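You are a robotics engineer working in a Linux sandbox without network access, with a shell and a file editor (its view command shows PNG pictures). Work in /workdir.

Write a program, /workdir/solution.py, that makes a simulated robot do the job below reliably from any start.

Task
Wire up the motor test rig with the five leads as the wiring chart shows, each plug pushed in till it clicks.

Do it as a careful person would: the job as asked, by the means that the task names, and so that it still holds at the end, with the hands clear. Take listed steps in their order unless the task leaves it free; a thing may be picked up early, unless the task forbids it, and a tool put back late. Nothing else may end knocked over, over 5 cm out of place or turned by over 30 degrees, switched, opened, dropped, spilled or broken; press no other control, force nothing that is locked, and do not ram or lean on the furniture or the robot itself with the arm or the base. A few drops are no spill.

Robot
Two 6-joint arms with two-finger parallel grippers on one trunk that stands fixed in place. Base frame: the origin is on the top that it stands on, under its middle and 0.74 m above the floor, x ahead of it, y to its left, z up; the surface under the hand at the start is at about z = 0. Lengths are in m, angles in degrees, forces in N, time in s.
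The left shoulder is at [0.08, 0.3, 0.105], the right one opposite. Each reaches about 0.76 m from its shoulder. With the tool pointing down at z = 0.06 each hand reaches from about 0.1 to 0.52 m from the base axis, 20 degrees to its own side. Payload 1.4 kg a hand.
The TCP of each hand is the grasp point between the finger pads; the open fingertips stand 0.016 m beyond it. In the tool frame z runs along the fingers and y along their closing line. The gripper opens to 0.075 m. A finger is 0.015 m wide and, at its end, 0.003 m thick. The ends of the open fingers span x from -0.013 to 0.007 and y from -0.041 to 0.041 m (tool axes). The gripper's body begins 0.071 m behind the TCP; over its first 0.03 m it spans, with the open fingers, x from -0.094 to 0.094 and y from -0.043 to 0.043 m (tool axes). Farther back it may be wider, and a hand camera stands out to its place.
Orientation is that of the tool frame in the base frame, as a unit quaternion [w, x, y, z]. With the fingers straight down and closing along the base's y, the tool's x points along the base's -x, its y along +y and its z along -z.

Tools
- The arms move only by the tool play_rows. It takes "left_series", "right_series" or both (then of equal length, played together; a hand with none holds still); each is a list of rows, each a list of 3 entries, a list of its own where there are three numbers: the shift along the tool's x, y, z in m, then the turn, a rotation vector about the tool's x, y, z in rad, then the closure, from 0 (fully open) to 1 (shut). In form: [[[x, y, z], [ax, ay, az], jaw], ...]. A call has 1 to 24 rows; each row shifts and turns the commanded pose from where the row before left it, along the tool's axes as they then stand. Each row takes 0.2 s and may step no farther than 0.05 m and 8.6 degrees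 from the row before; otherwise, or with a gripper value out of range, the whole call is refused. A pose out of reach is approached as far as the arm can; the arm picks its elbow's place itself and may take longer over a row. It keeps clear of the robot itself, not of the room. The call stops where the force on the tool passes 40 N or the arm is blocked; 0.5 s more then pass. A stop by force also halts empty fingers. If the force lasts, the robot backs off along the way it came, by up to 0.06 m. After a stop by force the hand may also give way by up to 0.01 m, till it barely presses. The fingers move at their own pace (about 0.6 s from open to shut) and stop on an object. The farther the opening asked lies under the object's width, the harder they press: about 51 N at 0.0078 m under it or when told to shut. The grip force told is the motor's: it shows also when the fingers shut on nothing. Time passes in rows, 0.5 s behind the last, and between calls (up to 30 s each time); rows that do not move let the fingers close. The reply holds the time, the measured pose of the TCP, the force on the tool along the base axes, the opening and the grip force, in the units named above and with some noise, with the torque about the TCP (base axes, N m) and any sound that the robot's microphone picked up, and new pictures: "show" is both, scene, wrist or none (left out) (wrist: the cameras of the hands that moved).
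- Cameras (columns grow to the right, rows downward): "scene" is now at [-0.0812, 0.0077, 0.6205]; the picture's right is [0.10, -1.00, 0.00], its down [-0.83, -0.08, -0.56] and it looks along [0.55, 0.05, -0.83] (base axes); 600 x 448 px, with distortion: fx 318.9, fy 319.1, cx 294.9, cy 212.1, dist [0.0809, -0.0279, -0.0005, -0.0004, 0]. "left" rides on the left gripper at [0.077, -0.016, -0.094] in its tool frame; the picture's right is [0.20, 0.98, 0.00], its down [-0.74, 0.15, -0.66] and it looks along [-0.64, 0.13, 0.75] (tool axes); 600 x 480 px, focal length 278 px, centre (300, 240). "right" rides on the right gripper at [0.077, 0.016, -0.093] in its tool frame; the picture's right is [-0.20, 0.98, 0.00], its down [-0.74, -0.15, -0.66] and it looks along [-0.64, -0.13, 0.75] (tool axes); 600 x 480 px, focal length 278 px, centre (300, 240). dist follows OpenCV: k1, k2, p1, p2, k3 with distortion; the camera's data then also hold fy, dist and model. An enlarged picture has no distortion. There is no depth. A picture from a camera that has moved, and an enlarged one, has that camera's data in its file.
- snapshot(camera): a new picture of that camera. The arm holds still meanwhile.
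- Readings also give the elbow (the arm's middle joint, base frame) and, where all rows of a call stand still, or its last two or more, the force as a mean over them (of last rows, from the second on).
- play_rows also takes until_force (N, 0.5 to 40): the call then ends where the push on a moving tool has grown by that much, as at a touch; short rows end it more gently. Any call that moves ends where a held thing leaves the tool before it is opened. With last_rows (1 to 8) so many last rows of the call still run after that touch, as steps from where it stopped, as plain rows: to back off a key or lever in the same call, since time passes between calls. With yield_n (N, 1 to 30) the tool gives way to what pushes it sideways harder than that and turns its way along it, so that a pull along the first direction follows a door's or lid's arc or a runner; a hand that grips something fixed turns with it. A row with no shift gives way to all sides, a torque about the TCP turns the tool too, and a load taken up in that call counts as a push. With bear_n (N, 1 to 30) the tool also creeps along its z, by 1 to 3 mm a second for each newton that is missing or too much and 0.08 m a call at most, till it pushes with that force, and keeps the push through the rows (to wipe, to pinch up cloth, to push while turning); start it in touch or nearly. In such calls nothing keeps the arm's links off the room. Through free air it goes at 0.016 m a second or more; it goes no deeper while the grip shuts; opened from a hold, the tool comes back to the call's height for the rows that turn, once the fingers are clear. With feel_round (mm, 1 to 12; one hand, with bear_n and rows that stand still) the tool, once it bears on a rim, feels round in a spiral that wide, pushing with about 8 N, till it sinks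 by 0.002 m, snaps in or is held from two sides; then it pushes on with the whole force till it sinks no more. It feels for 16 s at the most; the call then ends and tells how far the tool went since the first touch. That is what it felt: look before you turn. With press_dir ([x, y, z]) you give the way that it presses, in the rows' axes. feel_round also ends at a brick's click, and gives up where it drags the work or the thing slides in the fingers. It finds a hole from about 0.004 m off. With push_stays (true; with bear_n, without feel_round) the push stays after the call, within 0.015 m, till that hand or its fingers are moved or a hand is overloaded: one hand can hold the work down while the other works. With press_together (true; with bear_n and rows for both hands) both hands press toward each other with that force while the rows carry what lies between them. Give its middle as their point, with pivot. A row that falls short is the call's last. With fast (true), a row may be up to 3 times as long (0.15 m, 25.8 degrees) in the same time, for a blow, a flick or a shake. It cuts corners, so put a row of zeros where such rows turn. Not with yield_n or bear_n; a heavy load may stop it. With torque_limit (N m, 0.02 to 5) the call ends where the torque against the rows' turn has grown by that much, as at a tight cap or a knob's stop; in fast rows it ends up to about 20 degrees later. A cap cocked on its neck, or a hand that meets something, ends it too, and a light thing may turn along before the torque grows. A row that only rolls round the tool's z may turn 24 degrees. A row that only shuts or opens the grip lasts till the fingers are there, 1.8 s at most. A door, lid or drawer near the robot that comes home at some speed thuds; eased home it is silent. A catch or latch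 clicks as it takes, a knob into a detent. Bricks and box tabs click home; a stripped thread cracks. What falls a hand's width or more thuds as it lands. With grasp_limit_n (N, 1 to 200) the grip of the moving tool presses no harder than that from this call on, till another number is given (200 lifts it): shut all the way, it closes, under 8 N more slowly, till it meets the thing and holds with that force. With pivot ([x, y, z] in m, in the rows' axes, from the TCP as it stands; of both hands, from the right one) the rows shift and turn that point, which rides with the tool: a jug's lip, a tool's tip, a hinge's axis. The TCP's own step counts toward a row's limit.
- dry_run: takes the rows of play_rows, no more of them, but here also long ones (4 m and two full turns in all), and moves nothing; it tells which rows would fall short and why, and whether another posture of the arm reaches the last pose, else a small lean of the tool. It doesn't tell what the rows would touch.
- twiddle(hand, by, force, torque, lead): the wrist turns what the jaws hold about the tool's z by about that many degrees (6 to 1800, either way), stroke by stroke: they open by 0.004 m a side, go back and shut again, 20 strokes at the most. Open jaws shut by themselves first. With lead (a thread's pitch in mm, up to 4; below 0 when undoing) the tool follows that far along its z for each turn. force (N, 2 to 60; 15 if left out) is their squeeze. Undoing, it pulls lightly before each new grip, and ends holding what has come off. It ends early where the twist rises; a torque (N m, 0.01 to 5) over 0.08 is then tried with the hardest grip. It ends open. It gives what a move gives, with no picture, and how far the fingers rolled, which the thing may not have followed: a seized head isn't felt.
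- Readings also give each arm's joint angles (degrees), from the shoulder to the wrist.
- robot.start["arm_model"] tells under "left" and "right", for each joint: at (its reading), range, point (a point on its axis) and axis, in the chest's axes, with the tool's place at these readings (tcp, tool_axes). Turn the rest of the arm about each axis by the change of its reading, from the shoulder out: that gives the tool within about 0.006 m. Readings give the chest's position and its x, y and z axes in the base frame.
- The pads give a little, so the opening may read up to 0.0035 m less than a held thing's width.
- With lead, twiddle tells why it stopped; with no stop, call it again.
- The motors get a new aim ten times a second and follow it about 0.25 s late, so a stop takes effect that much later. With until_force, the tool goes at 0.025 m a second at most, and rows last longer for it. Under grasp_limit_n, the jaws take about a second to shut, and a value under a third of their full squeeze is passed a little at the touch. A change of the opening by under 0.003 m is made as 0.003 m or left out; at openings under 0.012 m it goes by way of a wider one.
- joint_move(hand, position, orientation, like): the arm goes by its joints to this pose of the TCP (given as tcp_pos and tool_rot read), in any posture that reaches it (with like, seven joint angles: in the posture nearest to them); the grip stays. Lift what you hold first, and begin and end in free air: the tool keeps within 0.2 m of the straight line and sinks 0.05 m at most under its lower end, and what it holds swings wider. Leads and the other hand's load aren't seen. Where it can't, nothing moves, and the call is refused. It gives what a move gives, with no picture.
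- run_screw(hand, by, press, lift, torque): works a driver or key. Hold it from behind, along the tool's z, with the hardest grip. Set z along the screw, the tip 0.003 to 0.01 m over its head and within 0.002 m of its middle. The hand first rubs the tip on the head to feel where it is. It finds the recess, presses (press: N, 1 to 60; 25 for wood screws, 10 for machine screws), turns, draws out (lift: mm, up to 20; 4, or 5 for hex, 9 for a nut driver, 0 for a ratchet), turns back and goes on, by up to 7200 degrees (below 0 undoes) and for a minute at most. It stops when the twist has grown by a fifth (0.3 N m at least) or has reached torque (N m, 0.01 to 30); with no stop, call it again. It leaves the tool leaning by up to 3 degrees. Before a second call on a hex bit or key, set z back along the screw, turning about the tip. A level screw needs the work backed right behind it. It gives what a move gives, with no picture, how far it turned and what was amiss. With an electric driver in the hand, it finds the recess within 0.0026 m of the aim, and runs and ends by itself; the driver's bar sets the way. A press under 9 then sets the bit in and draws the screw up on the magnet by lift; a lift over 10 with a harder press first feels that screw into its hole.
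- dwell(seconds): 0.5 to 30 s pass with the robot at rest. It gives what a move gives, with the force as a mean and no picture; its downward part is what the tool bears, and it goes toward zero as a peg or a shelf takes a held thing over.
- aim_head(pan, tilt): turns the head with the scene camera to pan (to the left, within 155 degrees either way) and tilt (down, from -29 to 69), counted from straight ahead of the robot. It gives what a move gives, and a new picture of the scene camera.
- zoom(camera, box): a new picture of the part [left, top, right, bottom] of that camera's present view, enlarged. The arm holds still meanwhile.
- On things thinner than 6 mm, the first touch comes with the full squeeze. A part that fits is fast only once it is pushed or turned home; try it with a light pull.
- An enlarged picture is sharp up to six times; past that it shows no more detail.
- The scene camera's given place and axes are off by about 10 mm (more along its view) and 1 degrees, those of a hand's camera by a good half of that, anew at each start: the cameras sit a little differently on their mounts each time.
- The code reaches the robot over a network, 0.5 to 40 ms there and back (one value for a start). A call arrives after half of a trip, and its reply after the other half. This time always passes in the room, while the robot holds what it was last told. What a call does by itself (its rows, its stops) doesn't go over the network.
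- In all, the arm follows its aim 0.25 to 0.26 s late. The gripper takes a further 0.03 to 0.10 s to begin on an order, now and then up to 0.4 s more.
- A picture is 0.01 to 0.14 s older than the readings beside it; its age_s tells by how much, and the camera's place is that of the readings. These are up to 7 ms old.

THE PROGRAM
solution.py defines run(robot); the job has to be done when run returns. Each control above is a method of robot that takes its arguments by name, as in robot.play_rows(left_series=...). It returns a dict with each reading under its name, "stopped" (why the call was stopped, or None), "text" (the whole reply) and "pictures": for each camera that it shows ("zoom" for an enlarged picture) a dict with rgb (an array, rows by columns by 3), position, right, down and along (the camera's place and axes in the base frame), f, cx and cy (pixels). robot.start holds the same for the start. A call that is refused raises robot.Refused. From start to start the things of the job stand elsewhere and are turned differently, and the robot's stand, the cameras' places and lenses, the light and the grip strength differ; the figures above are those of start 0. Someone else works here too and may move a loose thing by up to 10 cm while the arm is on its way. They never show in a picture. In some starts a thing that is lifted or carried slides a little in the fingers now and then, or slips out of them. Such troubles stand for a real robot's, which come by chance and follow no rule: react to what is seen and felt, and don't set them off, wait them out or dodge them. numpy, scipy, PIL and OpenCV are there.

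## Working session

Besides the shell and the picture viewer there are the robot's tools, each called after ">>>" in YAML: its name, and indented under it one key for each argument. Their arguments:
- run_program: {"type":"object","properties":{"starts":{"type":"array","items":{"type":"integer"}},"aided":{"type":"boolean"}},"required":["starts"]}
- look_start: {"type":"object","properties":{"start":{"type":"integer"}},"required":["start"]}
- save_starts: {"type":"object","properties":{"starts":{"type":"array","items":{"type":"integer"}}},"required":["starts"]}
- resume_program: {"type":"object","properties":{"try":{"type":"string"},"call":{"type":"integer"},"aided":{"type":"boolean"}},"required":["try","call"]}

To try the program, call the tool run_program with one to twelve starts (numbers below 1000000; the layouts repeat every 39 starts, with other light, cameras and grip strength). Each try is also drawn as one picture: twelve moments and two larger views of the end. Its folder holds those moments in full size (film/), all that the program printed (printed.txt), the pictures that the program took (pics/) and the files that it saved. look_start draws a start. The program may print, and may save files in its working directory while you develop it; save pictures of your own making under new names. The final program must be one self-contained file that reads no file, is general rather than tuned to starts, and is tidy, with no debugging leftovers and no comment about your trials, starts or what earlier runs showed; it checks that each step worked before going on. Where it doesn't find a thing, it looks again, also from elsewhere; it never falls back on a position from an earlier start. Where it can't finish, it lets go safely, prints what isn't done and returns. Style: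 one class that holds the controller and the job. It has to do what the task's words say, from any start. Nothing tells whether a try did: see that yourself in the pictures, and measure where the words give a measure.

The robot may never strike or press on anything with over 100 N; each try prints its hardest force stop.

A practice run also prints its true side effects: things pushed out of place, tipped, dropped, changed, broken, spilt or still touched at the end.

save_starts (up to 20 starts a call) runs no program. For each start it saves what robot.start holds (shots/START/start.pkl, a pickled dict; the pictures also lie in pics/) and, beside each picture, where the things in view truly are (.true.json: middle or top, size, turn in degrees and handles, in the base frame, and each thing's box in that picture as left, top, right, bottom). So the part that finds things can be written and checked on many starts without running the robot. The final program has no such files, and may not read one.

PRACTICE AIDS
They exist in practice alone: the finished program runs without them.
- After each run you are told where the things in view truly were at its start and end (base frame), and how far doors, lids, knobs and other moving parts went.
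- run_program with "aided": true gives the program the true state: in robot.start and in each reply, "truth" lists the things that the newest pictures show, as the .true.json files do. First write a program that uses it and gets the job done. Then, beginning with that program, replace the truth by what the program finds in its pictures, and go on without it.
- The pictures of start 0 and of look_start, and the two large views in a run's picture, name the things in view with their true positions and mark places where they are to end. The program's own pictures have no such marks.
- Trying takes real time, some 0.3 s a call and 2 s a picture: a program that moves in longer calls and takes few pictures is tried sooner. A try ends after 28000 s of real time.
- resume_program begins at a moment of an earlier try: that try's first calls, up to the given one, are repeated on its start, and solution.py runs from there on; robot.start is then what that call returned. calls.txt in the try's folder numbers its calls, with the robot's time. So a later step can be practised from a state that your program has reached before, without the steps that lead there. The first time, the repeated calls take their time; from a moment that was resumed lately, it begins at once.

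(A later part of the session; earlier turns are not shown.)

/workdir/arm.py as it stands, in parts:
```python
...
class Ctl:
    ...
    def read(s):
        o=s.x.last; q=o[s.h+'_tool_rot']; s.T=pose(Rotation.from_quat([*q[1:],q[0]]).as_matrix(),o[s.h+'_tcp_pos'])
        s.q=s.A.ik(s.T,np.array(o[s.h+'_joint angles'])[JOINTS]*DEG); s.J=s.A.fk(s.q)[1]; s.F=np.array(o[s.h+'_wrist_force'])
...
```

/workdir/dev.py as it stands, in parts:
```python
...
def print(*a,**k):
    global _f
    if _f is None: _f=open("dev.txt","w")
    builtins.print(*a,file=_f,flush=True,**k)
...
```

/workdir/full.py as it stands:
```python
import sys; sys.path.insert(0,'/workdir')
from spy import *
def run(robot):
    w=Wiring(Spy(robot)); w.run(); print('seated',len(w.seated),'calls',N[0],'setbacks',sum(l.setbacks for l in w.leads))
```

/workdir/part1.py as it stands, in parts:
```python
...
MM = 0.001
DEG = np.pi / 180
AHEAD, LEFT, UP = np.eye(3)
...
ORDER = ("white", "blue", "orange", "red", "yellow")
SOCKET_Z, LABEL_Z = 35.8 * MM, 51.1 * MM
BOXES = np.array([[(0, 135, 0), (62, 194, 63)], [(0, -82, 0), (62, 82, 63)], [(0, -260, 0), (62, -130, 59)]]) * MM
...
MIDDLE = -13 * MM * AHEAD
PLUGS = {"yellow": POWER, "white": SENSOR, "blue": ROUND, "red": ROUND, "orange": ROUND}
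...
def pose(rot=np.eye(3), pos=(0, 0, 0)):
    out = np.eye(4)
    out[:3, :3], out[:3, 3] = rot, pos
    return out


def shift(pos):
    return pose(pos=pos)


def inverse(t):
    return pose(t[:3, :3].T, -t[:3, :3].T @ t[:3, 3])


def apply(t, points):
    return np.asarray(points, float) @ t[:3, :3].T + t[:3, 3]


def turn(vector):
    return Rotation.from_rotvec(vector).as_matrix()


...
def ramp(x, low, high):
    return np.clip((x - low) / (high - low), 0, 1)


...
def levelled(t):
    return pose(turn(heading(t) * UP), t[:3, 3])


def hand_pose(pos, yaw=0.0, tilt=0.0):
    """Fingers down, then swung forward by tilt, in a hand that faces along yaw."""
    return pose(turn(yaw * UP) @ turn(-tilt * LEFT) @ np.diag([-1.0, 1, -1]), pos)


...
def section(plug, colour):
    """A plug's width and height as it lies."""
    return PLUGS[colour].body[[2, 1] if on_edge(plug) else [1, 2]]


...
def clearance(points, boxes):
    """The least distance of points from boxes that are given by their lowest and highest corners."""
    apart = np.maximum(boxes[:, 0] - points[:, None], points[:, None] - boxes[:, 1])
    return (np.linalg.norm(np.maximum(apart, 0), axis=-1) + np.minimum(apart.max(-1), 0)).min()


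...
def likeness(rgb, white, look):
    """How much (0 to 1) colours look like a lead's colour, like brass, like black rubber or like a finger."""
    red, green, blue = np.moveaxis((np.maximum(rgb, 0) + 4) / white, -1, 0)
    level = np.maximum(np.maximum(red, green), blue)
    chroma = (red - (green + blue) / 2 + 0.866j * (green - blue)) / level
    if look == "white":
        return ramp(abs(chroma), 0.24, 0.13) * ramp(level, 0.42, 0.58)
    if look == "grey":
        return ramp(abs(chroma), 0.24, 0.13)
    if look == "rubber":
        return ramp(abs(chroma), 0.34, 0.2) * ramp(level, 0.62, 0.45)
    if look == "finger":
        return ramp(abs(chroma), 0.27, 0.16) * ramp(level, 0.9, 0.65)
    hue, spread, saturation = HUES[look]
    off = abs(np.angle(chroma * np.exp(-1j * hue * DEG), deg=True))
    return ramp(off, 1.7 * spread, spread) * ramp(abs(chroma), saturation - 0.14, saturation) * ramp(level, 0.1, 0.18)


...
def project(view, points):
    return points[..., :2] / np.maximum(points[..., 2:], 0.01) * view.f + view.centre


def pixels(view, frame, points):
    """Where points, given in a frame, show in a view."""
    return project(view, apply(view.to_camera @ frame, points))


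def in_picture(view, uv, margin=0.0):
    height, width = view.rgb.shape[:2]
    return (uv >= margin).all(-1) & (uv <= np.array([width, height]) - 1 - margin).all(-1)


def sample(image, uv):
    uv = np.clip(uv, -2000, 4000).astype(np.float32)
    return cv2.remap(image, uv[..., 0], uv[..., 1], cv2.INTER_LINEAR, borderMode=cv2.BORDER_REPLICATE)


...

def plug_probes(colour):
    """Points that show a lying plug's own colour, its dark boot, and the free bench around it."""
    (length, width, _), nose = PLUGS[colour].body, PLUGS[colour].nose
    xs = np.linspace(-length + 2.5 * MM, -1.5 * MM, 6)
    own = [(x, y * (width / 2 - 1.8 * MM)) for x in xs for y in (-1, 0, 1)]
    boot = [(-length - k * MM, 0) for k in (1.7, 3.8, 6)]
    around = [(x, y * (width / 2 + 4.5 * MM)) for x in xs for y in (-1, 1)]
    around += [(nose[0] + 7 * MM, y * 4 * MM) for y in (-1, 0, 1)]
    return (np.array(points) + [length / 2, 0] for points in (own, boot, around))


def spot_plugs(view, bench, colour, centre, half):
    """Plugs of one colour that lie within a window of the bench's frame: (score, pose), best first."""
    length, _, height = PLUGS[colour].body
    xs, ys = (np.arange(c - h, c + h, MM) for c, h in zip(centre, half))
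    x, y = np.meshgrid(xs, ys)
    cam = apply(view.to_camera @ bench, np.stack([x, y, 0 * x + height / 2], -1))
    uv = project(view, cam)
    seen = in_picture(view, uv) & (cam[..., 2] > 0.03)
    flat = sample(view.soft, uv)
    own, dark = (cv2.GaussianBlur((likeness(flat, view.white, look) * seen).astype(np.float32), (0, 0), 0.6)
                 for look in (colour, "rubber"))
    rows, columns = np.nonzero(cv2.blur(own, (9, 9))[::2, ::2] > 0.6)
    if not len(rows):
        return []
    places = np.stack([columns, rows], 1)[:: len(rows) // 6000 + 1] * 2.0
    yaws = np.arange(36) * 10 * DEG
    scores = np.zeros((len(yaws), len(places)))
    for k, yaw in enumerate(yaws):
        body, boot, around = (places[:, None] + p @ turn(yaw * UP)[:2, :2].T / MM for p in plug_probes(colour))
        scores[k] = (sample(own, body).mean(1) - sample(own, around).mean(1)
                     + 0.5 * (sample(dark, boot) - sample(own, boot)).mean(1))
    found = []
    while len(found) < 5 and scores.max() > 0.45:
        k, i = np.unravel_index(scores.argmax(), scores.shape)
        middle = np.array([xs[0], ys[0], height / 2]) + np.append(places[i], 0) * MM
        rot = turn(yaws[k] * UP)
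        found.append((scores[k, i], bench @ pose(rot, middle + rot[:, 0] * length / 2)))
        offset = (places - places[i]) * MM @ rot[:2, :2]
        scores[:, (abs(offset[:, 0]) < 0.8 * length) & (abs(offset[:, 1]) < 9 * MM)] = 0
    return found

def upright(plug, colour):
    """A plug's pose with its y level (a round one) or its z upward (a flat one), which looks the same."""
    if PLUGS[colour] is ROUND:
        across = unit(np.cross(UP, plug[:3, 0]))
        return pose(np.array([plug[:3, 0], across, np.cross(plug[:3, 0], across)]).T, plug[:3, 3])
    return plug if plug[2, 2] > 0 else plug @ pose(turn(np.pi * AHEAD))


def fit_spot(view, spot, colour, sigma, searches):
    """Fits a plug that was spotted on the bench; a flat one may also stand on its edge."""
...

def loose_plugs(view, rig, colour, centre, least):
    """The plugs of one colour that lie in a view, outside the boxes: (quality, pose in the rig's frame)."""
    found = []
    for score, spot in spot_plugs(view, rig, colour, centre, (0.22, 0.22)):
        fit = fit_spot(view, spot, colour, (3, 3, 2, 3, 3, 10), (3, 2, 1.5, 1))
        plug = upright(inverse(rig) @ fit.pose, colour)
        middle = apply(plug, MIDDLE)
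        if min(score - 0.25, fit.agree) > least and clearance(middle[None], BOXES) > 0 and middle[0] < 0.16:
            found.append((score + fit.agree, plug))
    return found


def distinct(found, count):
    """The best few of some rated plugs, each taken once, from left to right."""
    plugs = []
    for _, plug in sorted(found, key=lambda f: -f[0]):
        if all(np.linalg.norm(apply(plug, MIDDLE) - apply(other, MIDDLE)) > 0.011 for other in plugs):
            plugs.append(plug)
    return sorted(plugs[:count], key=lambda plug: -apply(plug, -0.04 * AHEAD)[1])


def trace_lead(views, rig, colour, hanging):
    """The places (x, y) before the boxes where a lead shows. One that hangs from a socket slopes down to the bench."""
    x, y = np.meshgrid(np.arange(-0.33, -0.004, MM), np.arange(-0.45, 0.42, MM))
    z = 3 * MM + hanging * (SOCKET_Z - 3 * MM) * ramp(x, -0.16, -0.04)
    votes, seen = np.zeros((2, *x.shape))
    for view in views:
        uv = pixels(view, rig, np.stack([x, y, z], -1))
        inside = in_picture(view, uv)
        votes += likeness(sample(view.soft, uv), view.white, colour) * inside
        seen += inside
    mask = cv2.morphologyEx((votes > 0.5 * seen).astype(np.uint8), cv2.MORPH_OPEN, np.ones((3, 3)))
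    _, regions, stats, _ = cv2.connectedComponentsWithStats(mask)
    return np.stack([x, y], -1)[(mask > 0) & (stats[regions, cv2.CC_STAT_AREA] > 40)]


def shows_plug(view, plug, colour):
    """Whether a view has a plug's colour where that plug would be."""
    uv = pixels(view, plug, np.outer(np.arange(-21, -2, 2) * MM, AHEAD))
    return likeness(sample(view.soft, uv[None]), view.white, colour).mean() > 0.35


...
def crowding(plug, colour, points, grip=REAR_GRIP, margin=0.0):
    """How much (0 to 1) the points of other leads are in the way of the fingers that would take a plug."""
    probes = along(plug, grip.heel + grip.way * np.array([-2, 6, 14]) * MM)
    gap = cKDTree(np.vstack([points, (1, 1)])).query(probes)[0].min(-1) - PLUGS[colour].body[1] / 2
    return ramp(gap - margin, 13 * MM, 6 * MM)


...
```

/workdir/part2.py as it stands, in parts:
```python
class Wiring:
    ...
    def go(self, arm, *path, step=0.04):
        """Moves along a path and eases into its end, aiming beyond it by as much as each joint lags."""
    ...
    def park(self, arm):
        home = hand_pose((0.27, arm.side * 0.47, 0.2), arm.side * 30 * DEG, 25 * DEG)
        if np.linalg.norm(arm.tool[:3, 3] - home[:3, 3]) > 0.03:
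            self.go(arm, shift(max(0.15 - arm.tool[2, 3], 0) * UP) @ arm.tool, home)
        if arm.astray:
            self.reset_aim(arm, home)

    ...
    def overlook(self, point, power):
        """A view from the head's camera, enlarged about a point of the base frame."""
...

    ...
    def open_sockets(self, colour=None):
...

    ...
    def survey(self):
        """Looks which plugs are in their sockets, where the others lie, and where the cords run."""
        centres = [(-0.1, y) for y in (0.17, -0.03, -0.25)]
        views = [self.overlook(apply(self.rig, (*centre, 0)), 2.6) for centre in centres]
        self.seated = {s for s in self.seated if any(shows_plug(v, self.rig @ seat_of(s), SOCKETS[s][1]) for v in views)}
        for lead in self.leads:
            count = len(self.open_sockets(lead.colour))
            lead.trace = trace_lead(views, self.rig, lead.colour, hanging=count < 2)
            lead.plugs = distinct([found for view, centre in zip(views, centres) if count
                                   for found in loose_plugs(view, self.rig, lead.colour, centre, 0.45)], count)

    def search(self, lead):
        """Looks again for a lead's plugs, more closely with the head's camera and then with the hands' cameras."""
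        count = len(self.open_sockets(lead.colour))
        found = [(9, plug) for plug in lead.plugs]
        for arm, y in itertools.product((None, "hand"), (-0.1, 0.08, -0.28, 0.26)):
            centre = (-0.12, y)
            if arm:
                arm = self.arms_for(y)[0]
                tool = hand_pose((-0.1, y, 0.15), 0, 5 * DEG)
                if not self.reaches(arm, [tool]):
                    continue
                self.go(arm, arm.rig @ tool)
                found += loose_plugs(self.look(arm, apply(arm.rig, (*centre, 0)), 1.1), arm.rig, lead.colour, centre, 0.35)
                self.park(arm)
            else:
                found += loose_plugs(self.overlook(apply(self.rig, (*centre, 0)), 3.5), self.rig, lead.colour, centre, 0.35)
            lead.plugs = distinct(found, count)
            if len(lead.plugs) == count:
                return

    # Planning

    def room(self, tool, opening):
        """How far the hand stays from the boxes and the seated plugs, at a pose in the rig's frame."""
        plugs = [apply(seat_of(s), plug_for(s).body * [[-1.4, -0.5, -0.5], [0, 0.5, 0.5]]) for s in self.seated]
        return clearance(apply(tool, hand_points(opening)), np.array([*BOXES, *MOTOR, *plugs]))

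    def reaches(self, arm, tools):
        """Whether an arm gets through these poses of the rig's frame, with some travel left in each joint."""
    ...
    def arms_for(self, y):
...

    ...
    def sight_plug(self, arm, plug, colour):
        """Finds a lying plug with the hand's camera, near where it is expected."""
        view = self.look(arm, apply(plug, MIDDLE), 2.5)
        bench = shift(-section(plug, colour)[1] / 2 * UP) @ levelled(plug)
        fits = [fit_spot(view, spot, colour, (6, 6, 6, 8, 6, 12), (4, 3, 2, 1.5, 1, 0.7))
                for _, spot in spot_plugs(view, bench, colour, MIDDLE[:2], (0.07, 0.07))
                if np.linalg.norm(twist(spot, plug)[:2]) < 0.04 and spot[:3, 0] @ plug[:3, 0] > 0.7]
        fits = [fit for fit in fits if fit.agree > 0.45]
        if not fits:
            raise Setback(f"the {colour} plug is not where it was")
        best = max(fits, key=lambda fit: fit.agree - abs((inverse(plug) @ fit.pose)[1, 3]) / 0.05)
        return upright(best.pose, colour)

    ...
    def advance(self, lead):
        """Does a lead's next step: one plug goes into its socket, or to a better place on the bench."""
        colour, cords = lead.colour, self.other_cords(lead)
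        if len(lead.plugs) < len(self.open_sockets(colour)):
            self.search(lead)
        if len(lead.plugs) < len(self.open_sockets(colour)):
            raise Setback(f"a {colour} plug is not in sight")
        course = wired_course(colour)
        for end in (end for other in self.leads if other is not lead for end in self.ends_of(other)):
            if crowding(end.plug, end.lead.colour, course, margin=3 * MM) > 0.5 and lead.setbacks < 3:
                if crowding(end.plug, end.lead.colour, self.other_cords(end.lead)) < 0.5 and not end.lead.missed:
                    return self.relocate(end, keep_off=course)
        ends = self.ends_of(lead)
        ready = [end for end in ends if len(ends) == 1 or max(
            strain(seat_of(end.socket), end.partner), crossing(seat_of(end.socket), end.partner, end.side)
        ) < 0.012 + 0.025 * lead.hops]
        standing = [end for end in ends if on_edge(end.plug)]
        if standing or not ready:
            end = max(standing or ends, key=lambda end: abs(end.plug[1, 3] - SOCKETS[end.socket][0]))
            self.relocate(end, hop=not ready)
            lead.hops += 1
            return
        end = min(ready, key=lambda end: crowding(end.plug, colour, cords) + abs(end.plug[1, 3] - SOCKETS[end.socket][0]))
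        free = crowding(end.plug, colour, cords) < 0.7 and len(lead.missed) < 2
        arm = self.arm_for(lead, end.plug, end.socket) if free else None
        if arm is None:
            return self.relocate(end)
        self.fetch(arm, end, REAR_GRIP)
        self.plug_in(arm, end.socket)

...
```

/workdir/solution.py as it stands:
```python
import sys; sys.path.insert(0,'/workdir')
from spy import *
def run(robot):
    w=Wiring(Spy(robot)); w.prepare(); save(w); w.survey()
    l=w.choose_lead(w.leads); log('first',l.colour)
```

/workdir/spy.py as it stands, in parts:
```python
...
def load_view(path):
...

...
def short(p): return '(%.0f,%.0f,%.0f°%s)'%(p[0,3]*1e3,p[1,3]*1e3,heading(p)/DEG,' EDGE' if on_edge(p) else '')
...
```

View /workdir/m.png

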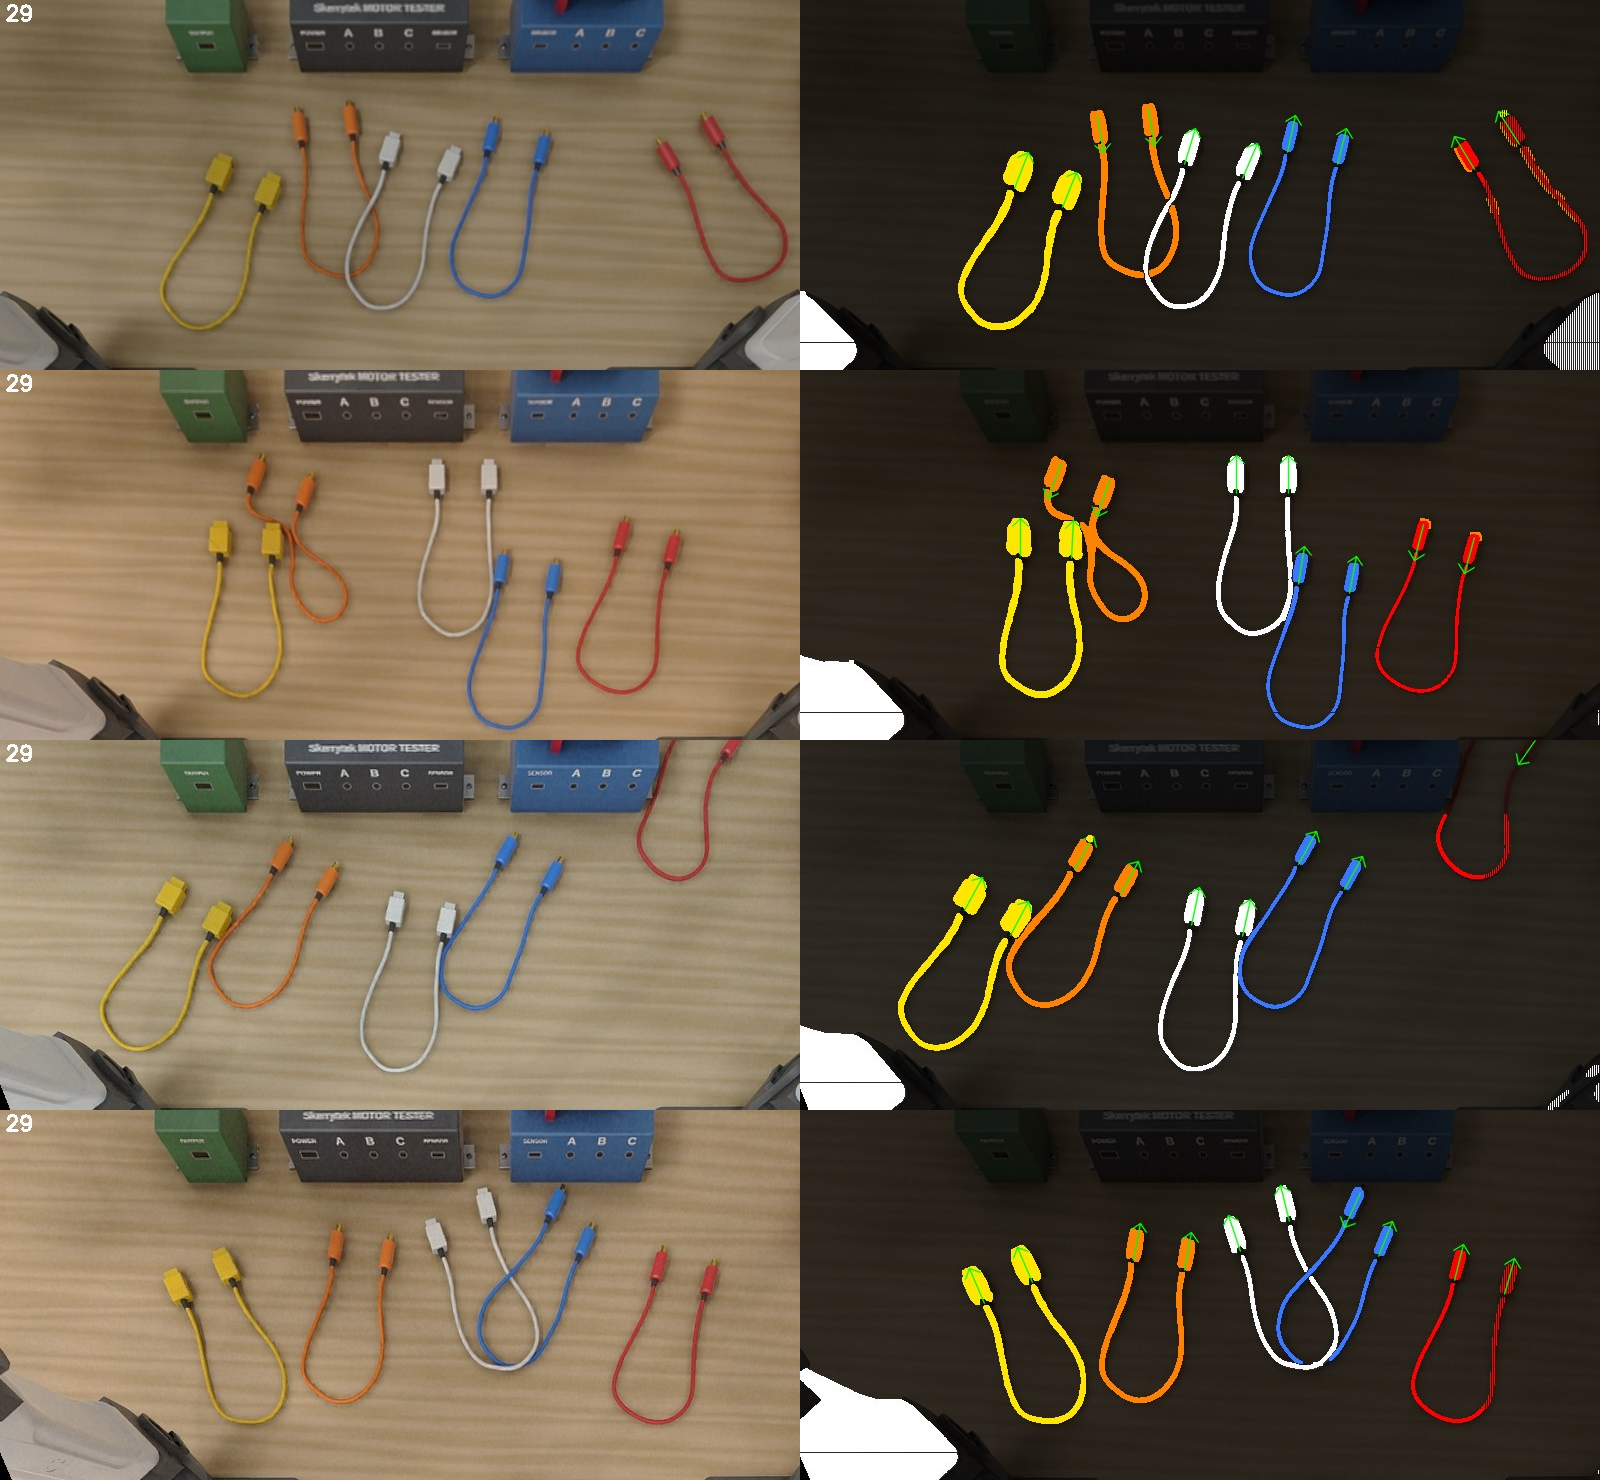

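```bash
cd /workdir && python3 - <<'E'
s=open('part1.py').read()
a=s.index('def plug_probes('); b=s.index('def upright(')
s=s[:a]+'''def plug_probes(colour):
    """Points that show a lying plug's own colour, its dark boot, its cord, and the free bench around it."""
    (length, width, _), nose = PLUGS[colour].body, PLUGS[colour].nose
    xs = np.linspace(-length + 2.5 * MM, -1.5 * MM, 6)
    own = [(x, y * (width / 2 - 1.8 * MM)) for x in xs for y in (-1, 0, 1)]
    boot = [(-length - k * MM, 0) for k in (2.5, 4, 5.5)]
    cord = [(-length - k * MM, 0) for k in (14, 18, 22)]
    around = [(x, y * (width / 2 + 4.5 * MM)) for x in xs for y in (-1, 1)]
    around += [(nose[0] + 7 * MM, y * 4 * MM) for y in (-1, 0, 1)]
    return (np.array(points) + [length / 2, 0] for points in (own, boot, cord, around))


def spot_plugs(view, bench, colour, centre, half):
    """Plugs of one colour that lie within a window of the bench's frame: (score, pose), best first."""
    length, _, height = PLUGS[colour].body
    xs, ys = (np.arange(c - h, c + h, MM) for c, h in zip(centre, half))
    x, y = np.meshgrid(xs, ys)
    cam = apply(view.to_camera @ bench, np.stack([x, y, 0 * x + height / 2], -1))
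    uv = project(view, cam)
    seen = in_picture(view, uv) & (cam[..., 2] > 0.03)
    flat = sample(view.soft, uv)
    own, dark = (cv2.GaussianBlur((likeness(flat, view.white, look) * seen).astype(np.float32), (0, 0), 0.6)
                 for look in (colour, "rubber"))
    near = cv2.dilate(own, np.ones((7, 7)))
    rows, columns = np.nonzero(cv2.blur(own, (9, 9))[::2, ::2] > 0.6)
    if not len(rows):
        return []
    places = np.stack([columns, rows], 1)[:: len(rows) // 6000 + 1] * 2.0
    yaws = np.arange(36) * 10 * DEG
    scores = np.zeros((len(yaws), len(places)))
    for k, yaw in enumerate(yaws):
        body, boot, cord, around = (places[:, None] + p @ turn(yaw * UP)[:2, :2].T / MM for p in plug_probes(colour))
        scores[k] = (sample(own, body).mean(1) - sample(own, around).mean(1) + 0.25 * (sample(near, cord).mean(1) - 0.6)
                     + (0.5 * sample(dark, boot) - 0.25 * sample(own, boot)).mean(1))
    found = []
    while len(found) < 5 and scores.max() > 0.45:
        k, i = np.unravel_index(scores.argmax(), scores.shape)
        middle = np.array([xs[0], ys[0], height / 2]) + np.append(places[i], 0) * MM
        rot = turn(yaws[k] * UP)
        found.append((scores[k, i], bench @ pose(rot, middle + rot[:, 0] * length / 2)))
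        offset = (places - places[i]) * MM @ rot[:2, :2]
        scores[:, (abs(offset[:, 0]) < 0.8 * length) & (abs(offset[:, 1]) < 9 * MM)] = 0
    return found


'''+s[b:]
s=s.replace("return ramp(abs(chroma), 0.34, 0.2) * ramp(level, 0.62, 0.45)","return ramp(abs(chroma), 0.8, 0.5) * ramp(level, 0.6, 0.4)")
open('part1.py','w').write(s)
E
grep -n '"rubber"' part1.py; cat part1.py part2.py > job.py; cat > t9.py <<'E'
import os; os.chdir('/workdir/tmp')
import sys; sys.path.insert(0,'/workdir')
from spy import *
for d in sys.argv[1:]:
    fs=sorted(glob.glob('/workdir/'+d+'/views/*.pkl'))[-3:]; V=[load_view(f) for f in fs]; rig=V[0].rig
    print(d)
    for c in ORDER:
        out=[]
        for v,y in zip(V,(0.17,-0.03,-0.25)):
            for sc,spot in spot_plugs(v,rig,c,(-0.1,y),(0.22,0.22)):
                f=fit_spot(v,spot,c,(3,3,2,3,3,10),(3,2,1.5,1)); p=inverse(rig)@f.pose
                if clearance(apply(p,MIDDLE)[None],BOXES)>0: out.append(short(p)+'%.2f/%.2f'%(sc,f.agree))
        print('  ',c,' '.join(out))
E
python3 t9.py runs/037_start{19,24,2,4,28,20}
```

```text
232:    if look == "rubber":
520:             (lathe((end, 2.4 * MM), (-length, root)), "rubber")]
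561:    if look == "rubber":
646:                 for look in (colour, "rubber"))
runs/037_start19
   white (-70,-12,-17°)1.58/0.95 (79,42,-173°)1.15/0.46 (56,-47,-130°)1.11/0.34 (59,-2,119° EDGE)1.10/0.38 (85,-45,-150° EDGE)1.07/0.40 (-84,-72,-23°)1.60/0.96 (-70,-12,-17°)1.59/0.96 (79,42,-171°)1.15/0.46 (83,-42,171° EDGE)1.13/0.41 (66,66,94°)1.06/0.28 (-84,-73,-23°)1.60/0.96 (81,-33,141°)1.13/0.22 (57,-60,-126°)1.05/0.23 (61,-44,-119°)1.01/0.35 (91,-45,-125°)0.97/0.29
   blue (-70,-164,-14°)1.42/0.84 (-57,-113,-14°)1.38/0.84 (67,-214,-84°)0.96/0.42 (73,-149,62°)0.94/0.30 (102,-142,31°)0.90/0.26 (-57,-113,-14°)1.38/0.85 (-70,-164,-14°)1.37/0.86 (106,-281,-43°)1.19/0.42 (68,-211,-70°)0.97/0.32 (37,-278,-63°)0.97/0.38
   orange (-40,31,7°)1.35/0.85 (-47,82,9°)1.34/0.87 (-99,27,-179°)0.87/0.47 (-106,75,-174°)0.83/0.45 (-166,6,-172°)0.68/0.31 (-40,31,7°)1.37/0.85 (-47,82,8°)1.28/0.90 (-99,27,-179°)0.86/0.47 (-106,75,-174°)0.80/0.47 (-166,5,-170°)0.67/0.31 (-78,-432,73°)0.60/0.31 (-104,-351,-162°)0.58/0.31 (-133,-386,17°)0.54/0.16 (7,-435,-0°)0.49/0.24 (-79,-437,-177°)0.47/0.24
   red (90,-181,5°)0.95/0.41 (128,-191,-28°)0.81/0.46 (108,-197,-48°)0.54/0.36 (98,-192,-5°)0.49/0.32 (-51,-326,30°)1.38/0.97 (-77,-280,33°)1.33/0.93 (90,-180,3°)0.95/0.34 (128,-191,-28°)0.84/0.55 (-75,-439,95°)0.62/0.41
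   yellow (-113,108,-22°)1.42/0.93 (-94,156,-22°)1.24/0.92 (-148,173,168°)0.98/0.25 (-165,132,151°)0.93/0.29 (-100,148,-40° EDGE)0.87/0.58 (-113,108,-22°)1.41/0.94 (-94,156,-22°)1.26/0.90 (-148,173,167°)0.99/0.27 (-165,134,149° EDGE)0.93/0.40 (105,-163,23°)0.89/0.34 (105,-164,17°)0.88/0.37 (125,-163,31°)0.75/0.26 (96,-160,7°)0.53/0.21
runs/037_start24
   white (84,51,163°)1.17/0.26 (79,-35,175°)1.13/0.48 (56,-43,-124°)1.05/0.34 (55,-58,-127°)1.01/0.23 (-27,-108,1°)1.60/0.95 (-28,-57,0°)1.60/0.90 (83,51,165°)1.16/0.27 (85,-24,133°)1.12/0.36 (-27,-57,0°)1.60/0.95 (-28,-108,0°)1.59/0.96 (85,-27,141° EDGE)1.13/0.32 (69,-55,-57°)1.03/0.32 (98,-36,24°)0.92/0.23
   blue (-128,-174,-11°)1.47/0.85 (-118,-123,-11°)1.43/0.80 (72,-204,-65°)0.96/0.35 (-128,-174,-10°)1.48/0.88 (-118,-123,-11°)1.45/0.82 (38,-276,-63°)1.02/0.41 (104,-274,-49°)0.97/0.55 (69,-206,-74°)0.94/0.35
   orange (-43,70,-21°)1.38/0.89 (-25,119,-21°)1.28/0.85 (-96,93,156°)0.98/0.51 (-77,124,-168°)0.88/0.43 (-133,85,-164°)0.78/0.33 (-42,70,-20°)1.35/0.89 (-25,119,-21°)1.24/0.85 (-96,94,155°)0.94/0.59 (-77,124,-171°)0.82/0.41 (-132,85,-163°)0.71/0.25 (-78,-432,88°)0.56/0.30 (11,-437,-5°)0.53/0.37 (-79,-437,-177°)0.50/0.24
   red (-86,-243,-15°)1.31/0.88 (98,-172,26°)1.04/0.44 (123,-183,-27°)0.85/0.58 (52,-182,-155°)0.82/0.23 (-86,-244,-15°)1.35/0.91 (-99,-294,-14°)1.32/0.89 (119,-183,-27°)1.01/0.57 (96,-177,10°)1.00/0.42 (51,-179,-168°)0.88/0.22
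   yellow (-93,107,-2°)1.56/0.94 (-90,159,-1°)1.47/0.90 (-146,156,-173°)0.96/0.23 (-149,113,171°)0.92/0.25 (-95,147,-21° EDGE)0.65/0.32 (-92,107,-2°)1.56/0.95 (-90,159,-2°)1.42/0.87 (-146,157,-173°)0.95/0.22 (-150,112,171°)0.93/0.25 (101,-165,-19° EDGE)0.82/0.46 (106,-157,20°)0.83/0.33 (126,-156,31°)0.78/0.30
runs/037_start2
   white (-90,-17,-12°)1.60/0.98 (104,-37,-2°)1.20/0.36 (106,45,-14°)1.14/0.41 (97,-2,-45°)0.93/0.22 (-90,-17,-11°)1.59/0.98 (-101,-68,-12°)1.58/0.95 (106,-36,0°)1.20/0.42 (104,49,-0°)1.17/0.36 (10,-95,-153°)1.02/0.20 (-101,-68,-12°)1.58/0.94 (106,-37,-0°)1.15/0.44 (18,-93,-139°)0.97/0.24 (-295,-429,-158°)0.93/0.33 (-298,-450,-85°)0.89/0.15
   blue (-32,-131,-29°)1.50/0.93 (-56,-177,-29°)1.43/0.92 (67,-207,-77°)0.88/0.36 (103,-140,-2°)0.85/0.35 (-32,-131,-29°)1.51/0.90 (-56,-177,-29°)1.46/0.88 (106,-273,-40°)1.01/0.48 (37,-276,-63°)0.97/0.44
   orange (-62,47,-29°)1.52/0.90 (-37,92,-30°)1.48/0.88 (-91,116,161°)1.07/0.38 (-116,71,160°)1.01/0.47 (-120,142,-74°)0.67/0.30 (-62,47,-29°)1.50/0.90 (-37,92,-30°)1.49/0.89 (-91,117,160°)1.06/0.38 (-116,71,160°)0.98/0.49 (-119,141,-71°)0.69/0.28 (7,-436,-0°)0.53/0.39 (-75,-434,-179°)0.47/0.18
   red (95,-176,17°)1.06/0.37 (118,-183,-28°)1.00/0.49 (55,-179,-159°)0.77/0.21 (75,-358,-33°)1.42/0.94 (103,-315,-34°)1.39/0.88 (96,-177,11°)1.02/0.45 (120,-184,-31°)0.99/0.55 (52,-177,-170°)0.67/0.12
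   yellow (-102,157,-28°)1.50/0.92 (-78,203,-29°)1.18/0.92 (-151,187,144°)0.98/0.25 (-131,225,162°)0.96/0.24 (-85,194,-49° EDGE)0.95/0.48 (-102,157,-28°)1.47/0.93 (-150,187,143°)0.90/0.27 (104,-157,21°)0.83/0.34 (125,-155,31°)0.79/0.30 (-111,147,-44°)0.70/0.26 (104,-157,16°)0.86/0.24 (127,-164,8°)0.77/0.31
runs/037_start4
   white (-210,356,-133°)1.20/0.62 (86,-25,141° EDGE)1.11/0.34 (83,49,-161°)1.09/0.26 (-47,-52,18°)1.60/0.99 (-16,-103,14°)1.60/0.98 (85,-21,139°)1.10/0.26 (83,50,-164°)1.06/0.31 (91,-96,-135°)1.02/0.23 (-47,-52,18°)1.60/0.98 (-16,-103,14°)1.59/0.98 (84,-22,139°)1.10/0.21 (70,-50,-56°)1.01/0.33 (94,-98,-129° EDGE)0.99/0.36
   blue (-52,-209,-22°)1.53/0.88 (-36,-169,155°)1.45/0.73 (99,-237,67°)0.90/0.22 (68,-203,-86°)0.88/0.44 (-52,-208,-22°)1.53/0.96 (-36,-169,155°)1.47/0.73 (42,-274,-53°)1.02/0.25
   orange (-64,-9,-10°)1.53/0.87 (-55,42,-11°)1.52/0.84 (-114,48,177°)0.99/0.38 (-122,4,164°)0.91/0.36 (-155,74,5°)0.60/0.17 (-55,42,-10°)1.54/0.88 (-64,-9,-10°)1.53/0.86 (-114,48,178°)1.02/0.37 (-122,4,164°)0.92/0.38 (-152,73,3°)0.59/0.18 (7,-435,0°)0.56/0.34 (-78,-433,80°)0.54/0.26 (-80,-436,-176°)0.54/0.29 (-25,-436,0°)0.46/0.37
   red (118,-174,-23°)1.01/0.35 (93,-170,14°)1.01/0.32 (53,-168,179°)0.71/0.18 (-90,-331,-15°)1.47/0.97 (-76,-281,-15°)1.42/0.96 (98,-168,21°)1.05/0.32 (122,-177,-22°)0.97/0.32 (61,-171,-165°)0.94/0.21
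   yellow (-79,157,24°)1.55/0.95 (-99,206,24°)1.53/0.95 (-129,140,-168° EDGE)0.92/0.44 (-145,178,-139° EDGE)0.91/0.30 (-81,163,37°)0.71/0.56 (-78,158,24°)1.55/0.95 (-147,179,-143° EDGE)0.94/0.37 (-135,140,-178°)0.92/0.22 (-112,178,-54°)0.82/0.14 (105,-147,29°)0.81/0.27 (105,-146,31°)0.79/0.29 (125,-149,27°)0.75/0.28
runs/037_start28
   white (-71,-36,21° EDGE)1.45/0.97 (107,-36,1°)1.11/0.46 (107,49,-1°)1.11/0.47 (-287,288,165°)0.89/0.24 (98,8,-44°)0.89/0.28 (-71,-36,21° EDGE)1.44/0.97 (-66,-104,-12° EDGE)1.32/0.75 (107,49,-3°)1.15/0.49 (107,-35,1°)1.07/0.44 (15,-91,-151° EDGE)1.04/0.27 (-71,-36,20° EDGE)1.41/0.95 (-67,-104,-12° EDGE)1.33/0.87 (108,-36,-3°)1.08/0.43 (13,-93,-153°)1.04/0.16 (-288,-371,114°)0.94/0.19
   blue (-50,-171,-29°)1.48/0.88 (-90,-211,-31°)1.44/0.86 (70,-206,-76°)0.93/0.40 (-50,-171,-29°)1.48/0.84 (-90,-211,-31°)1.40/0.88 (41,-273,-56°)1.02/0.50 (107,-273,-39°)0.96/0.53 (71,-206,-75°)0.95/0.41
   orange (-49,56,-8°)1.50/0.88 (-56,5,-8°)1.49/0.86 (-108,59,179°)1.02/0.40 (-115,16,167°)0.88/0.46 (-148,82,4°)0.60/0.19 (-56,5,-8°)1.51/0.86 (-49,56,-7°)1.46/0.89 (-108,59,-180°)0.99/0.39 (-115,16,167°)0.92/0.46 (-147,83,5°)0.61/0.23 (-3,-429,142°)0.54/0.25 (5,-435,-0°)0.48/0.30 (-76,-436,-179°)0.47/0.22
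   red (-119,-251,-30°)1.28/0.88 (94,-175,7°)1.06/0.42 (119,-181,-27°)0.97/0.54 (-242,-260,-46°)0.66/0.15 (54,-175,-163°)0.65/0.16 (-118,-251,-30°)1.48/0.90 (-144,-296,-30°)1.48/0.94 (94,-175,10°)1.04/0.39 (116,-182,-31°)0.94/0.61 (-75,-437,96°)0.59/0.44
   yellow (-120,112,-26°)1.33/0.95 (-97,159,-26°)1.20/0.95 (-168,141,144°)0.96/0.29 (-146,177,166°)0.95/0.16 (-128,103,-49° EDGE)0.85/0.46 (-120,112,-26°)1.31/0.95 (-97,159,-26°)1.21/0.93 (-168,142,142°)0.95/0.28 (-150,179,164°)0.94/0.24 (107,-153,28°)0.79/0.34 (106,-153,30°)0.78/0.32 (126,-155,27°)0.75/0.24
runs/037_start20
   white (81,45,-180°)1.19/0.33 (85,-31,137°)1.12/0.23 (62,-47,-117°)1.06/0.31 (56,4,128°)1.03/0.25 (87,21,140°)0.97/0.22 (-69,-65,-9°)1.60/0.97 (-77,-117,-9°)1.59/0.96 (81,44,-178°)1.18/0.33 (84,-41,180°)1.13/0.29 (62,-47,-118°)1.07/0.31 (-69,-65,-9°)1.60/0.96 (-77,-116,-8°)1.59/0.97 (87,-33,140°)1.12/0.21 (99,-110,-119° EDGE)1.03/0.37 (56,-53,-126°)1.01/0.24
   blue (-39,-230,-1°)1.52/0.88 (-38,-178,-1°)1.51/0.89 (72,-149,64°)0.96/0.31 (73,-208,-63°)0.94/0.25 (-39,-230,-1°)1.51/0.90 (-38,-178,-1°)1.50/0.91 (107,-280,-46°)1.12/0.38 (37,-278,-65°)1.06/0.37 (104,-142,28°)0.95/0.37
   orange (-32,38,-8°)1.51/0.94 (-25,89,-8°)1.46/0.98 (-90,50,166°)0.93/0.46 (-85,90,-178°)0.90/0.36 (-154,89,-152°)0.74/0.24 (-32,38,-8°)1.53/0.93 (-25,90,-7°)1.47/0.93 (-90,49,168°)0.98/0.44 (-84,90,-178°)0.90/0.36 (-159,89,-161°)0.74/0.20 (-79,-438,-160°)0.51/0.19 (-74,-433,63°)0.51/0.27 (7,-435,-0°)0.50/0.27
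   red (62,-181,-167°)1.05/0.25 (110,-192,-38°)0.92/0.52 (128,-191,-29°)0.77/0.41 (98,-186,6°)0.69/0.35 (-66,-341,6°)1.53/0.89 (-71,-290,6°)1.49/0.91 (61,-181,-173°)1.03/0.21 (114,-191,-34°)0.89/0.50 (98,-185,6°)0.72/0.33
   yellow (-101,106,4°)1.58/0.96 (-98,53,4°)1.58/0.95 (-156,56,171°)0.90/0.19 (-154,99,-168° EDGE)0.87/0.27 (-100,42,-12°)0.71/0.17 (-101,106,5°)1.58/0.97 (-98,54,5°)1.57/0.95 (-155,56,171° EDGE)0.89/0.32 (104,-171,-17° EDGE)0.89/0.62 (-154,99,-168° EDGE)0.88/0.27 (104,-170,-16° EDGE)0.89/0.63 (126,-163,28°)0.74/0.26 (107,-157,41°)0.57/0.33
```

```bash
cd /workdir && python3 - <<'E'
s=open('part1.py').read()
s=s.replace('''def spot_plugs(view, bench, colour, centre, half):
    """Plugs of one colour that lie within a window of the bench's frame: (score, pose), best first."""
    length, _, height = PLUGS[colour].body
    xs, ys = (np.arange(c - h, c + h, MM) for c, h in zip(centre, half))
    x, y = np.meshgrid(xs, ys)
    cam = apply(view.to_camera @ bench, np.stack([x, y, 0 * x + height / 2], -1))
    uv = project(view, cam)
    seen = in_picture(view, uv) & (cam[..., 2] > 0.03)
''','''def spot_plugs(view, rig, colour, centre, half):
    """Plugs of one colour that lie before or beside the boxes, within a window: (score, pose), best first."""
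    length, _, height = PLUGS[colour].body
    xs, ys = (np.arange(c - half, c + half, MM) for c in centre[:2])
    x, y = np.meshgrid(xs, ys)
    cam = apply(view.to_camera @ rig, np.stack([x, y, 0 * x + height / 2], -1))
    uv = project(view, cam)
    seen = in_picture(view, uv) & (cam[..., 2] > 0.03) & ((x < -2 * MM) | (y < -0.285) | (y > 0.215))
''')
s=s.replace("found.append((scores[k, i], bench @ pose(rot,","found.append((scores[k, i], rig @ pose(rot,")
a=s.index('def loose_plugs('); b=s.index('def distinct(')
s=s[:a]+'''def loose_plugs(view, rig, colour, centre, half, least):
    """The plugs of one colour that lie within a window, if rated well enough: (rating, pose in the rig's frame)."""
    found = []
    for score, spot in spot_plugs(view, rig, colour, centre, half):
        about = spot @ pose(turn(np.pi * UP), -PLUGS[colour].body[0] * AHEAD)
        fit = fit_spot(view, spot, colour, (3, 3, 2, 3, 3, 10), (3, 2, 1.5, 1))
        if 0.55 < fit.agree < 0.8:
            other = fit_spot(view, about, colour, (3, 3, 2, 3, 3, 10), (3, 2, 1.5, 1))
            fit = other if other.agree > fit.agree + 0.1 else fit
        if score + fit.agree > least:
            found.append((score + fit.agree, upright(inverse(rig) @ fit.pose, colour)))
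    return found


'''+s[b:]
a=s.index('def trace_lead('); b=s.index('def shows_plug(')
s=s[:a]+'''def trace_lead(views, rig, colour, hanging):
    """The places (x, y) before the boxes where a lead shows. One that hangs from a socket slopes down to the bench."""
    x, y = np.meshgrid(np.arange(-0.33, -0.004, MM), np.arange(-0.45, 0.42, MM))
    z = 3 * MM + hanging * (SOCKET_Z - 3 * MM) * ramp(x, -0.16, -0.04)
    votes = np.zeros(x.shape)
    for view in views:
        uv = pixels(view, rig, np.stack([x, y, z], -1))
        flat = sample(view.soft, uv)
        own = likeness(flat, view.white, colour)
        if colour == "orange":
            own *= 1 - cv2.dilate(likeness(flat, view.white, "red"), np.ones((7, 7)))
        votes += (own - 0.6) * in_picture(view, uv)
    mask = cv2.morphologyEx((votes > 0).astype(np.uint8), cv2.MORPH_OPEN, np.ones((3, 3)))
    _, regions, stats, _ = cv2.connectedComponentsWithStats(mask)
    return np.stack([x, y], -1)[(mask > 0) & (stats[regions, cv2.CC_STAT_AREA] > 70)]


'''+s[b:]
open('part1.py','w').write(s)
s=open('part2.py').read()
s=s.replace("loose_plugs(view, self.rig, lead.colour, centre, 0.45)], count)","loose_plugs(view, self.rig, lead.colour, centre, 0.24, 1.7)], count)")
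a=s.index('    def search('); b=s.index('    # Planning')
s=s[:a]+'''    def search(self, lead):
        """Looks again for a lead's plugs, more closely with the head's camera and then with the hands' cameras."""
        count, found = len(self.open_sockets(lead.colour)), []
        windows = [(apply(plug, MIDDLE), 6) for plug in lead.plugs] + [((-0.1, y, 0), 3.5) for y in (-0.1, 0.08, -0.28, 0.26)]
        for centre, power in windows:
            view = self.overlook(apply(self.rig, centre), power)
            found += loose_plugs(view, self.rig, lead.colour, centre, 0.7 / power, 1.55)
            lead.plugs = distinct(found, count)
            if len(lead.plugs) == count and min(rating for rating, _ in sorted(found, key=lambda f: -f[0])[:count]) > 1.8:
                return
        for centre, _ in windows[-4:]:
            arm, tool = self.arms_for(centre[1])[0], hand_pose((-0.11, centre[1], 0.13), 0, 5 * DEG)
            if len(lead.plugs) < count and self.reaches(arm, [tool]):
                self.go(arm, arm.rig @ tool)
                found += loose_plugs(self.look(arm, apply(arm.rig, centre), 1), arm.rig, lead.colour, centre, 0.16, 1.55)
                lead.plugs = distinct(found, count)
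                self.park(arm)

'''+s[b:]
s=s.replace('''        bench = shift(-section(plug, colour)[1] / 2 * UP) @ levelled(plug)
        fits = [fit_spot(view, spot, colour, (6, 6, 6, 8, 6, 12), (4, 3, 2, 1.5, 1, 0.7))
                for _, spot in spot_plugs(view, bench, colour, MIDDLE[:2], (0.07, 0.07))
''','''        fits = [fit_spot(view, spot, colour, (6, 6, 6, 8, 6, 12), (4, 3, 2, 1.5, 1, 0.7))
                for _, spot in spot_plugs(view, bench, colour, apply(inverse(bench) @ plug, MIDDLE), 0.07)
''')
s=s.replace('''        view = self.look(arm, apply(plug, MIDDLE), 2.5)
''','''        view = self.look(arm, apply(plug, MIDDLE), 2.5)
        bench = shift(0.02 * arm.rig[:3, 0]) @ arm.rig
''')
s=s.replace('''        if len(lead.plugs) < len(self.open_sockets(colour)):
            self.search(lead)''','''        if lead.missed or len(lead.plugs) < len(self.open_sockets(colour)):
            self.search(lead)''')
open('part2.py','w').write(s)
E
cat part1.py part2.py > job.py; cat > t9.py <<'E'
import os; os.chdir('/workdir/tmp')
import sys; sys.path.insert(0,'/workdir')
from spy import *
for d in sys.argv[1:]:
    fs=sorted(glob.glob('/workdir/'+d+'/views/*.pkl'))[-3:]; V=[load_view(f) for f in fs]; rig=V[0].rig
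    t=time.time(); T={c:trace_lead(V,rig,c,False) for c in ORDER}; out=[]
    for c in ORDER:
        F=[f for v,y in zip(V,(0.17,-0.03,-0.25)) for f in loose_plugs(v,rig,c,(-0.1,y),0.24,1.4)]
        P=distinct(F,2); rest=[r for r,p in F if all(np.linalg.norm(p[:3,3]-q[:3,3])>0.006 for q in P)]
        out.append(c[0]+''.join(short(p)+'%.1f'%crowding(p,c,np.vstack([T[k] for k in T if k!=c])) for p in P)+' false %.2f'%max(rest+[0]))
    print(d[5:],' '.join(out),'%.1fs'%(time.time()-t))
E
python3 t9.py runs/037_start{19,24,2,4,28,20}
```

```text
037_start19 w(-70,-12,-17°)0.0(-84,-73,-23°)0.0 false 0.00 b(-57,-113,-14°)0.0(-70,-164,-14°)0.0 false 0.00 o(-47,82,9°)0.0(-40,31,7°)0.0 false 0.00 r(-77,-280,33°)0.0(-51,-326,30°)0.0 false 0.00 y(-94,156,-22°)0.0(-113,108,-22°)0.0 false 1.45 3.2s
037_start24 w(-27,-57,0°)0.0(-28,-108,0°)0.0 false 1.56 b(-118,-123,-11°)1.0(-128,-174,-10°)0.0 false 0.00 o(-25,119,-21°)0.0(-43,70,-21°)0.0 false 1.53 r(-86,-244,-15°)0.0(-99,-294,-14°)0.0 false 0.00 y(-90,159,-1°)0.0(-92,107,-2°)1.0 false 0.00 2.3s
037_start2 w(-90,-17,-12°)0.0(-101,-68,-12°)1.0 false 0.00 b(-32,-131,-29°)0.0(-56,-177,-29°)0.0 false 0.00 o(-37,92,-30°)0.0(-62,47,-29°)0.0 false 1.48 r(103,-315,-34°)0.0(75,-358,-33°)0.0 false 0.00 y(-78,203,-29°)0.0(-102,157,-28°)1.0 false 1.43 1.7s
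037_start4 w(-47,-52,18°)0.0(-16,-103,14°)0.0 false 1.81 b(-15,-179,-25°)0.0(-52,-208,-22°)0.0 false 0.00 o(-55,42,-10°)0.0(-64,-9,-10°)0.0 false 0.00 r(-76,-281,-15°)0.0(-90,-331,-15°)0.0 false 0.00 y(-99,206,24°)0.0(-78,158,24°)0.0 false 0.00 1.8s
037_start28 w(-71,-36,21° EDGE)0.0(-67,-104,-12° EDGE)0.0 false 1.58 b(-50,-171,-29°)0.0(-90,-211,-31°)0.0 false 0.00 o(-49,56,-8°)0.0(-56,5,-8°)0.0 false 1.42 r(-118,-251,-30°)0.0(-144,-296,-30°)0.0 false 0.00 y(-97,159,-26°)0.0(-120,112,-26°)0.0 false 0.00 1.9s
037_start20 w(-69,-65,-9°)0.0(-77,-116,-8°)0.0 false 0.00 b(-38,-178,-1°)0.0(-39,-230,-1°)0.0 false 0.00 o(-25,89,-8°)0.0(-32,38,-8°)0.0 false 1.41 r(-71,-290,6°)0.0(-66,-341,6°)0.0 false 0.00 y(-101,106,5°)1.0(-98,53,4°)1.0 false 0.00 1.8s
```

```bash
cd /workdir && cp full.py solution.py && cat > lg.sh <<'E'
#!/bin/bash
# usage: lg.sh rundir [from to]
grep -E "SURVEY|SEARCH|FETCH|PLUG IN|PUSH .* False|PRINT|heard: [^s]|RELOC|LAY|stopped|Traceback" $1/dev.txt | awk -v a=${2:-0} -v b=${3:-99999} '$1>=a && $1<=b' | cut -c1-${4:-260}
E
chmod +x lg.sh
```

```text
(no output)
```

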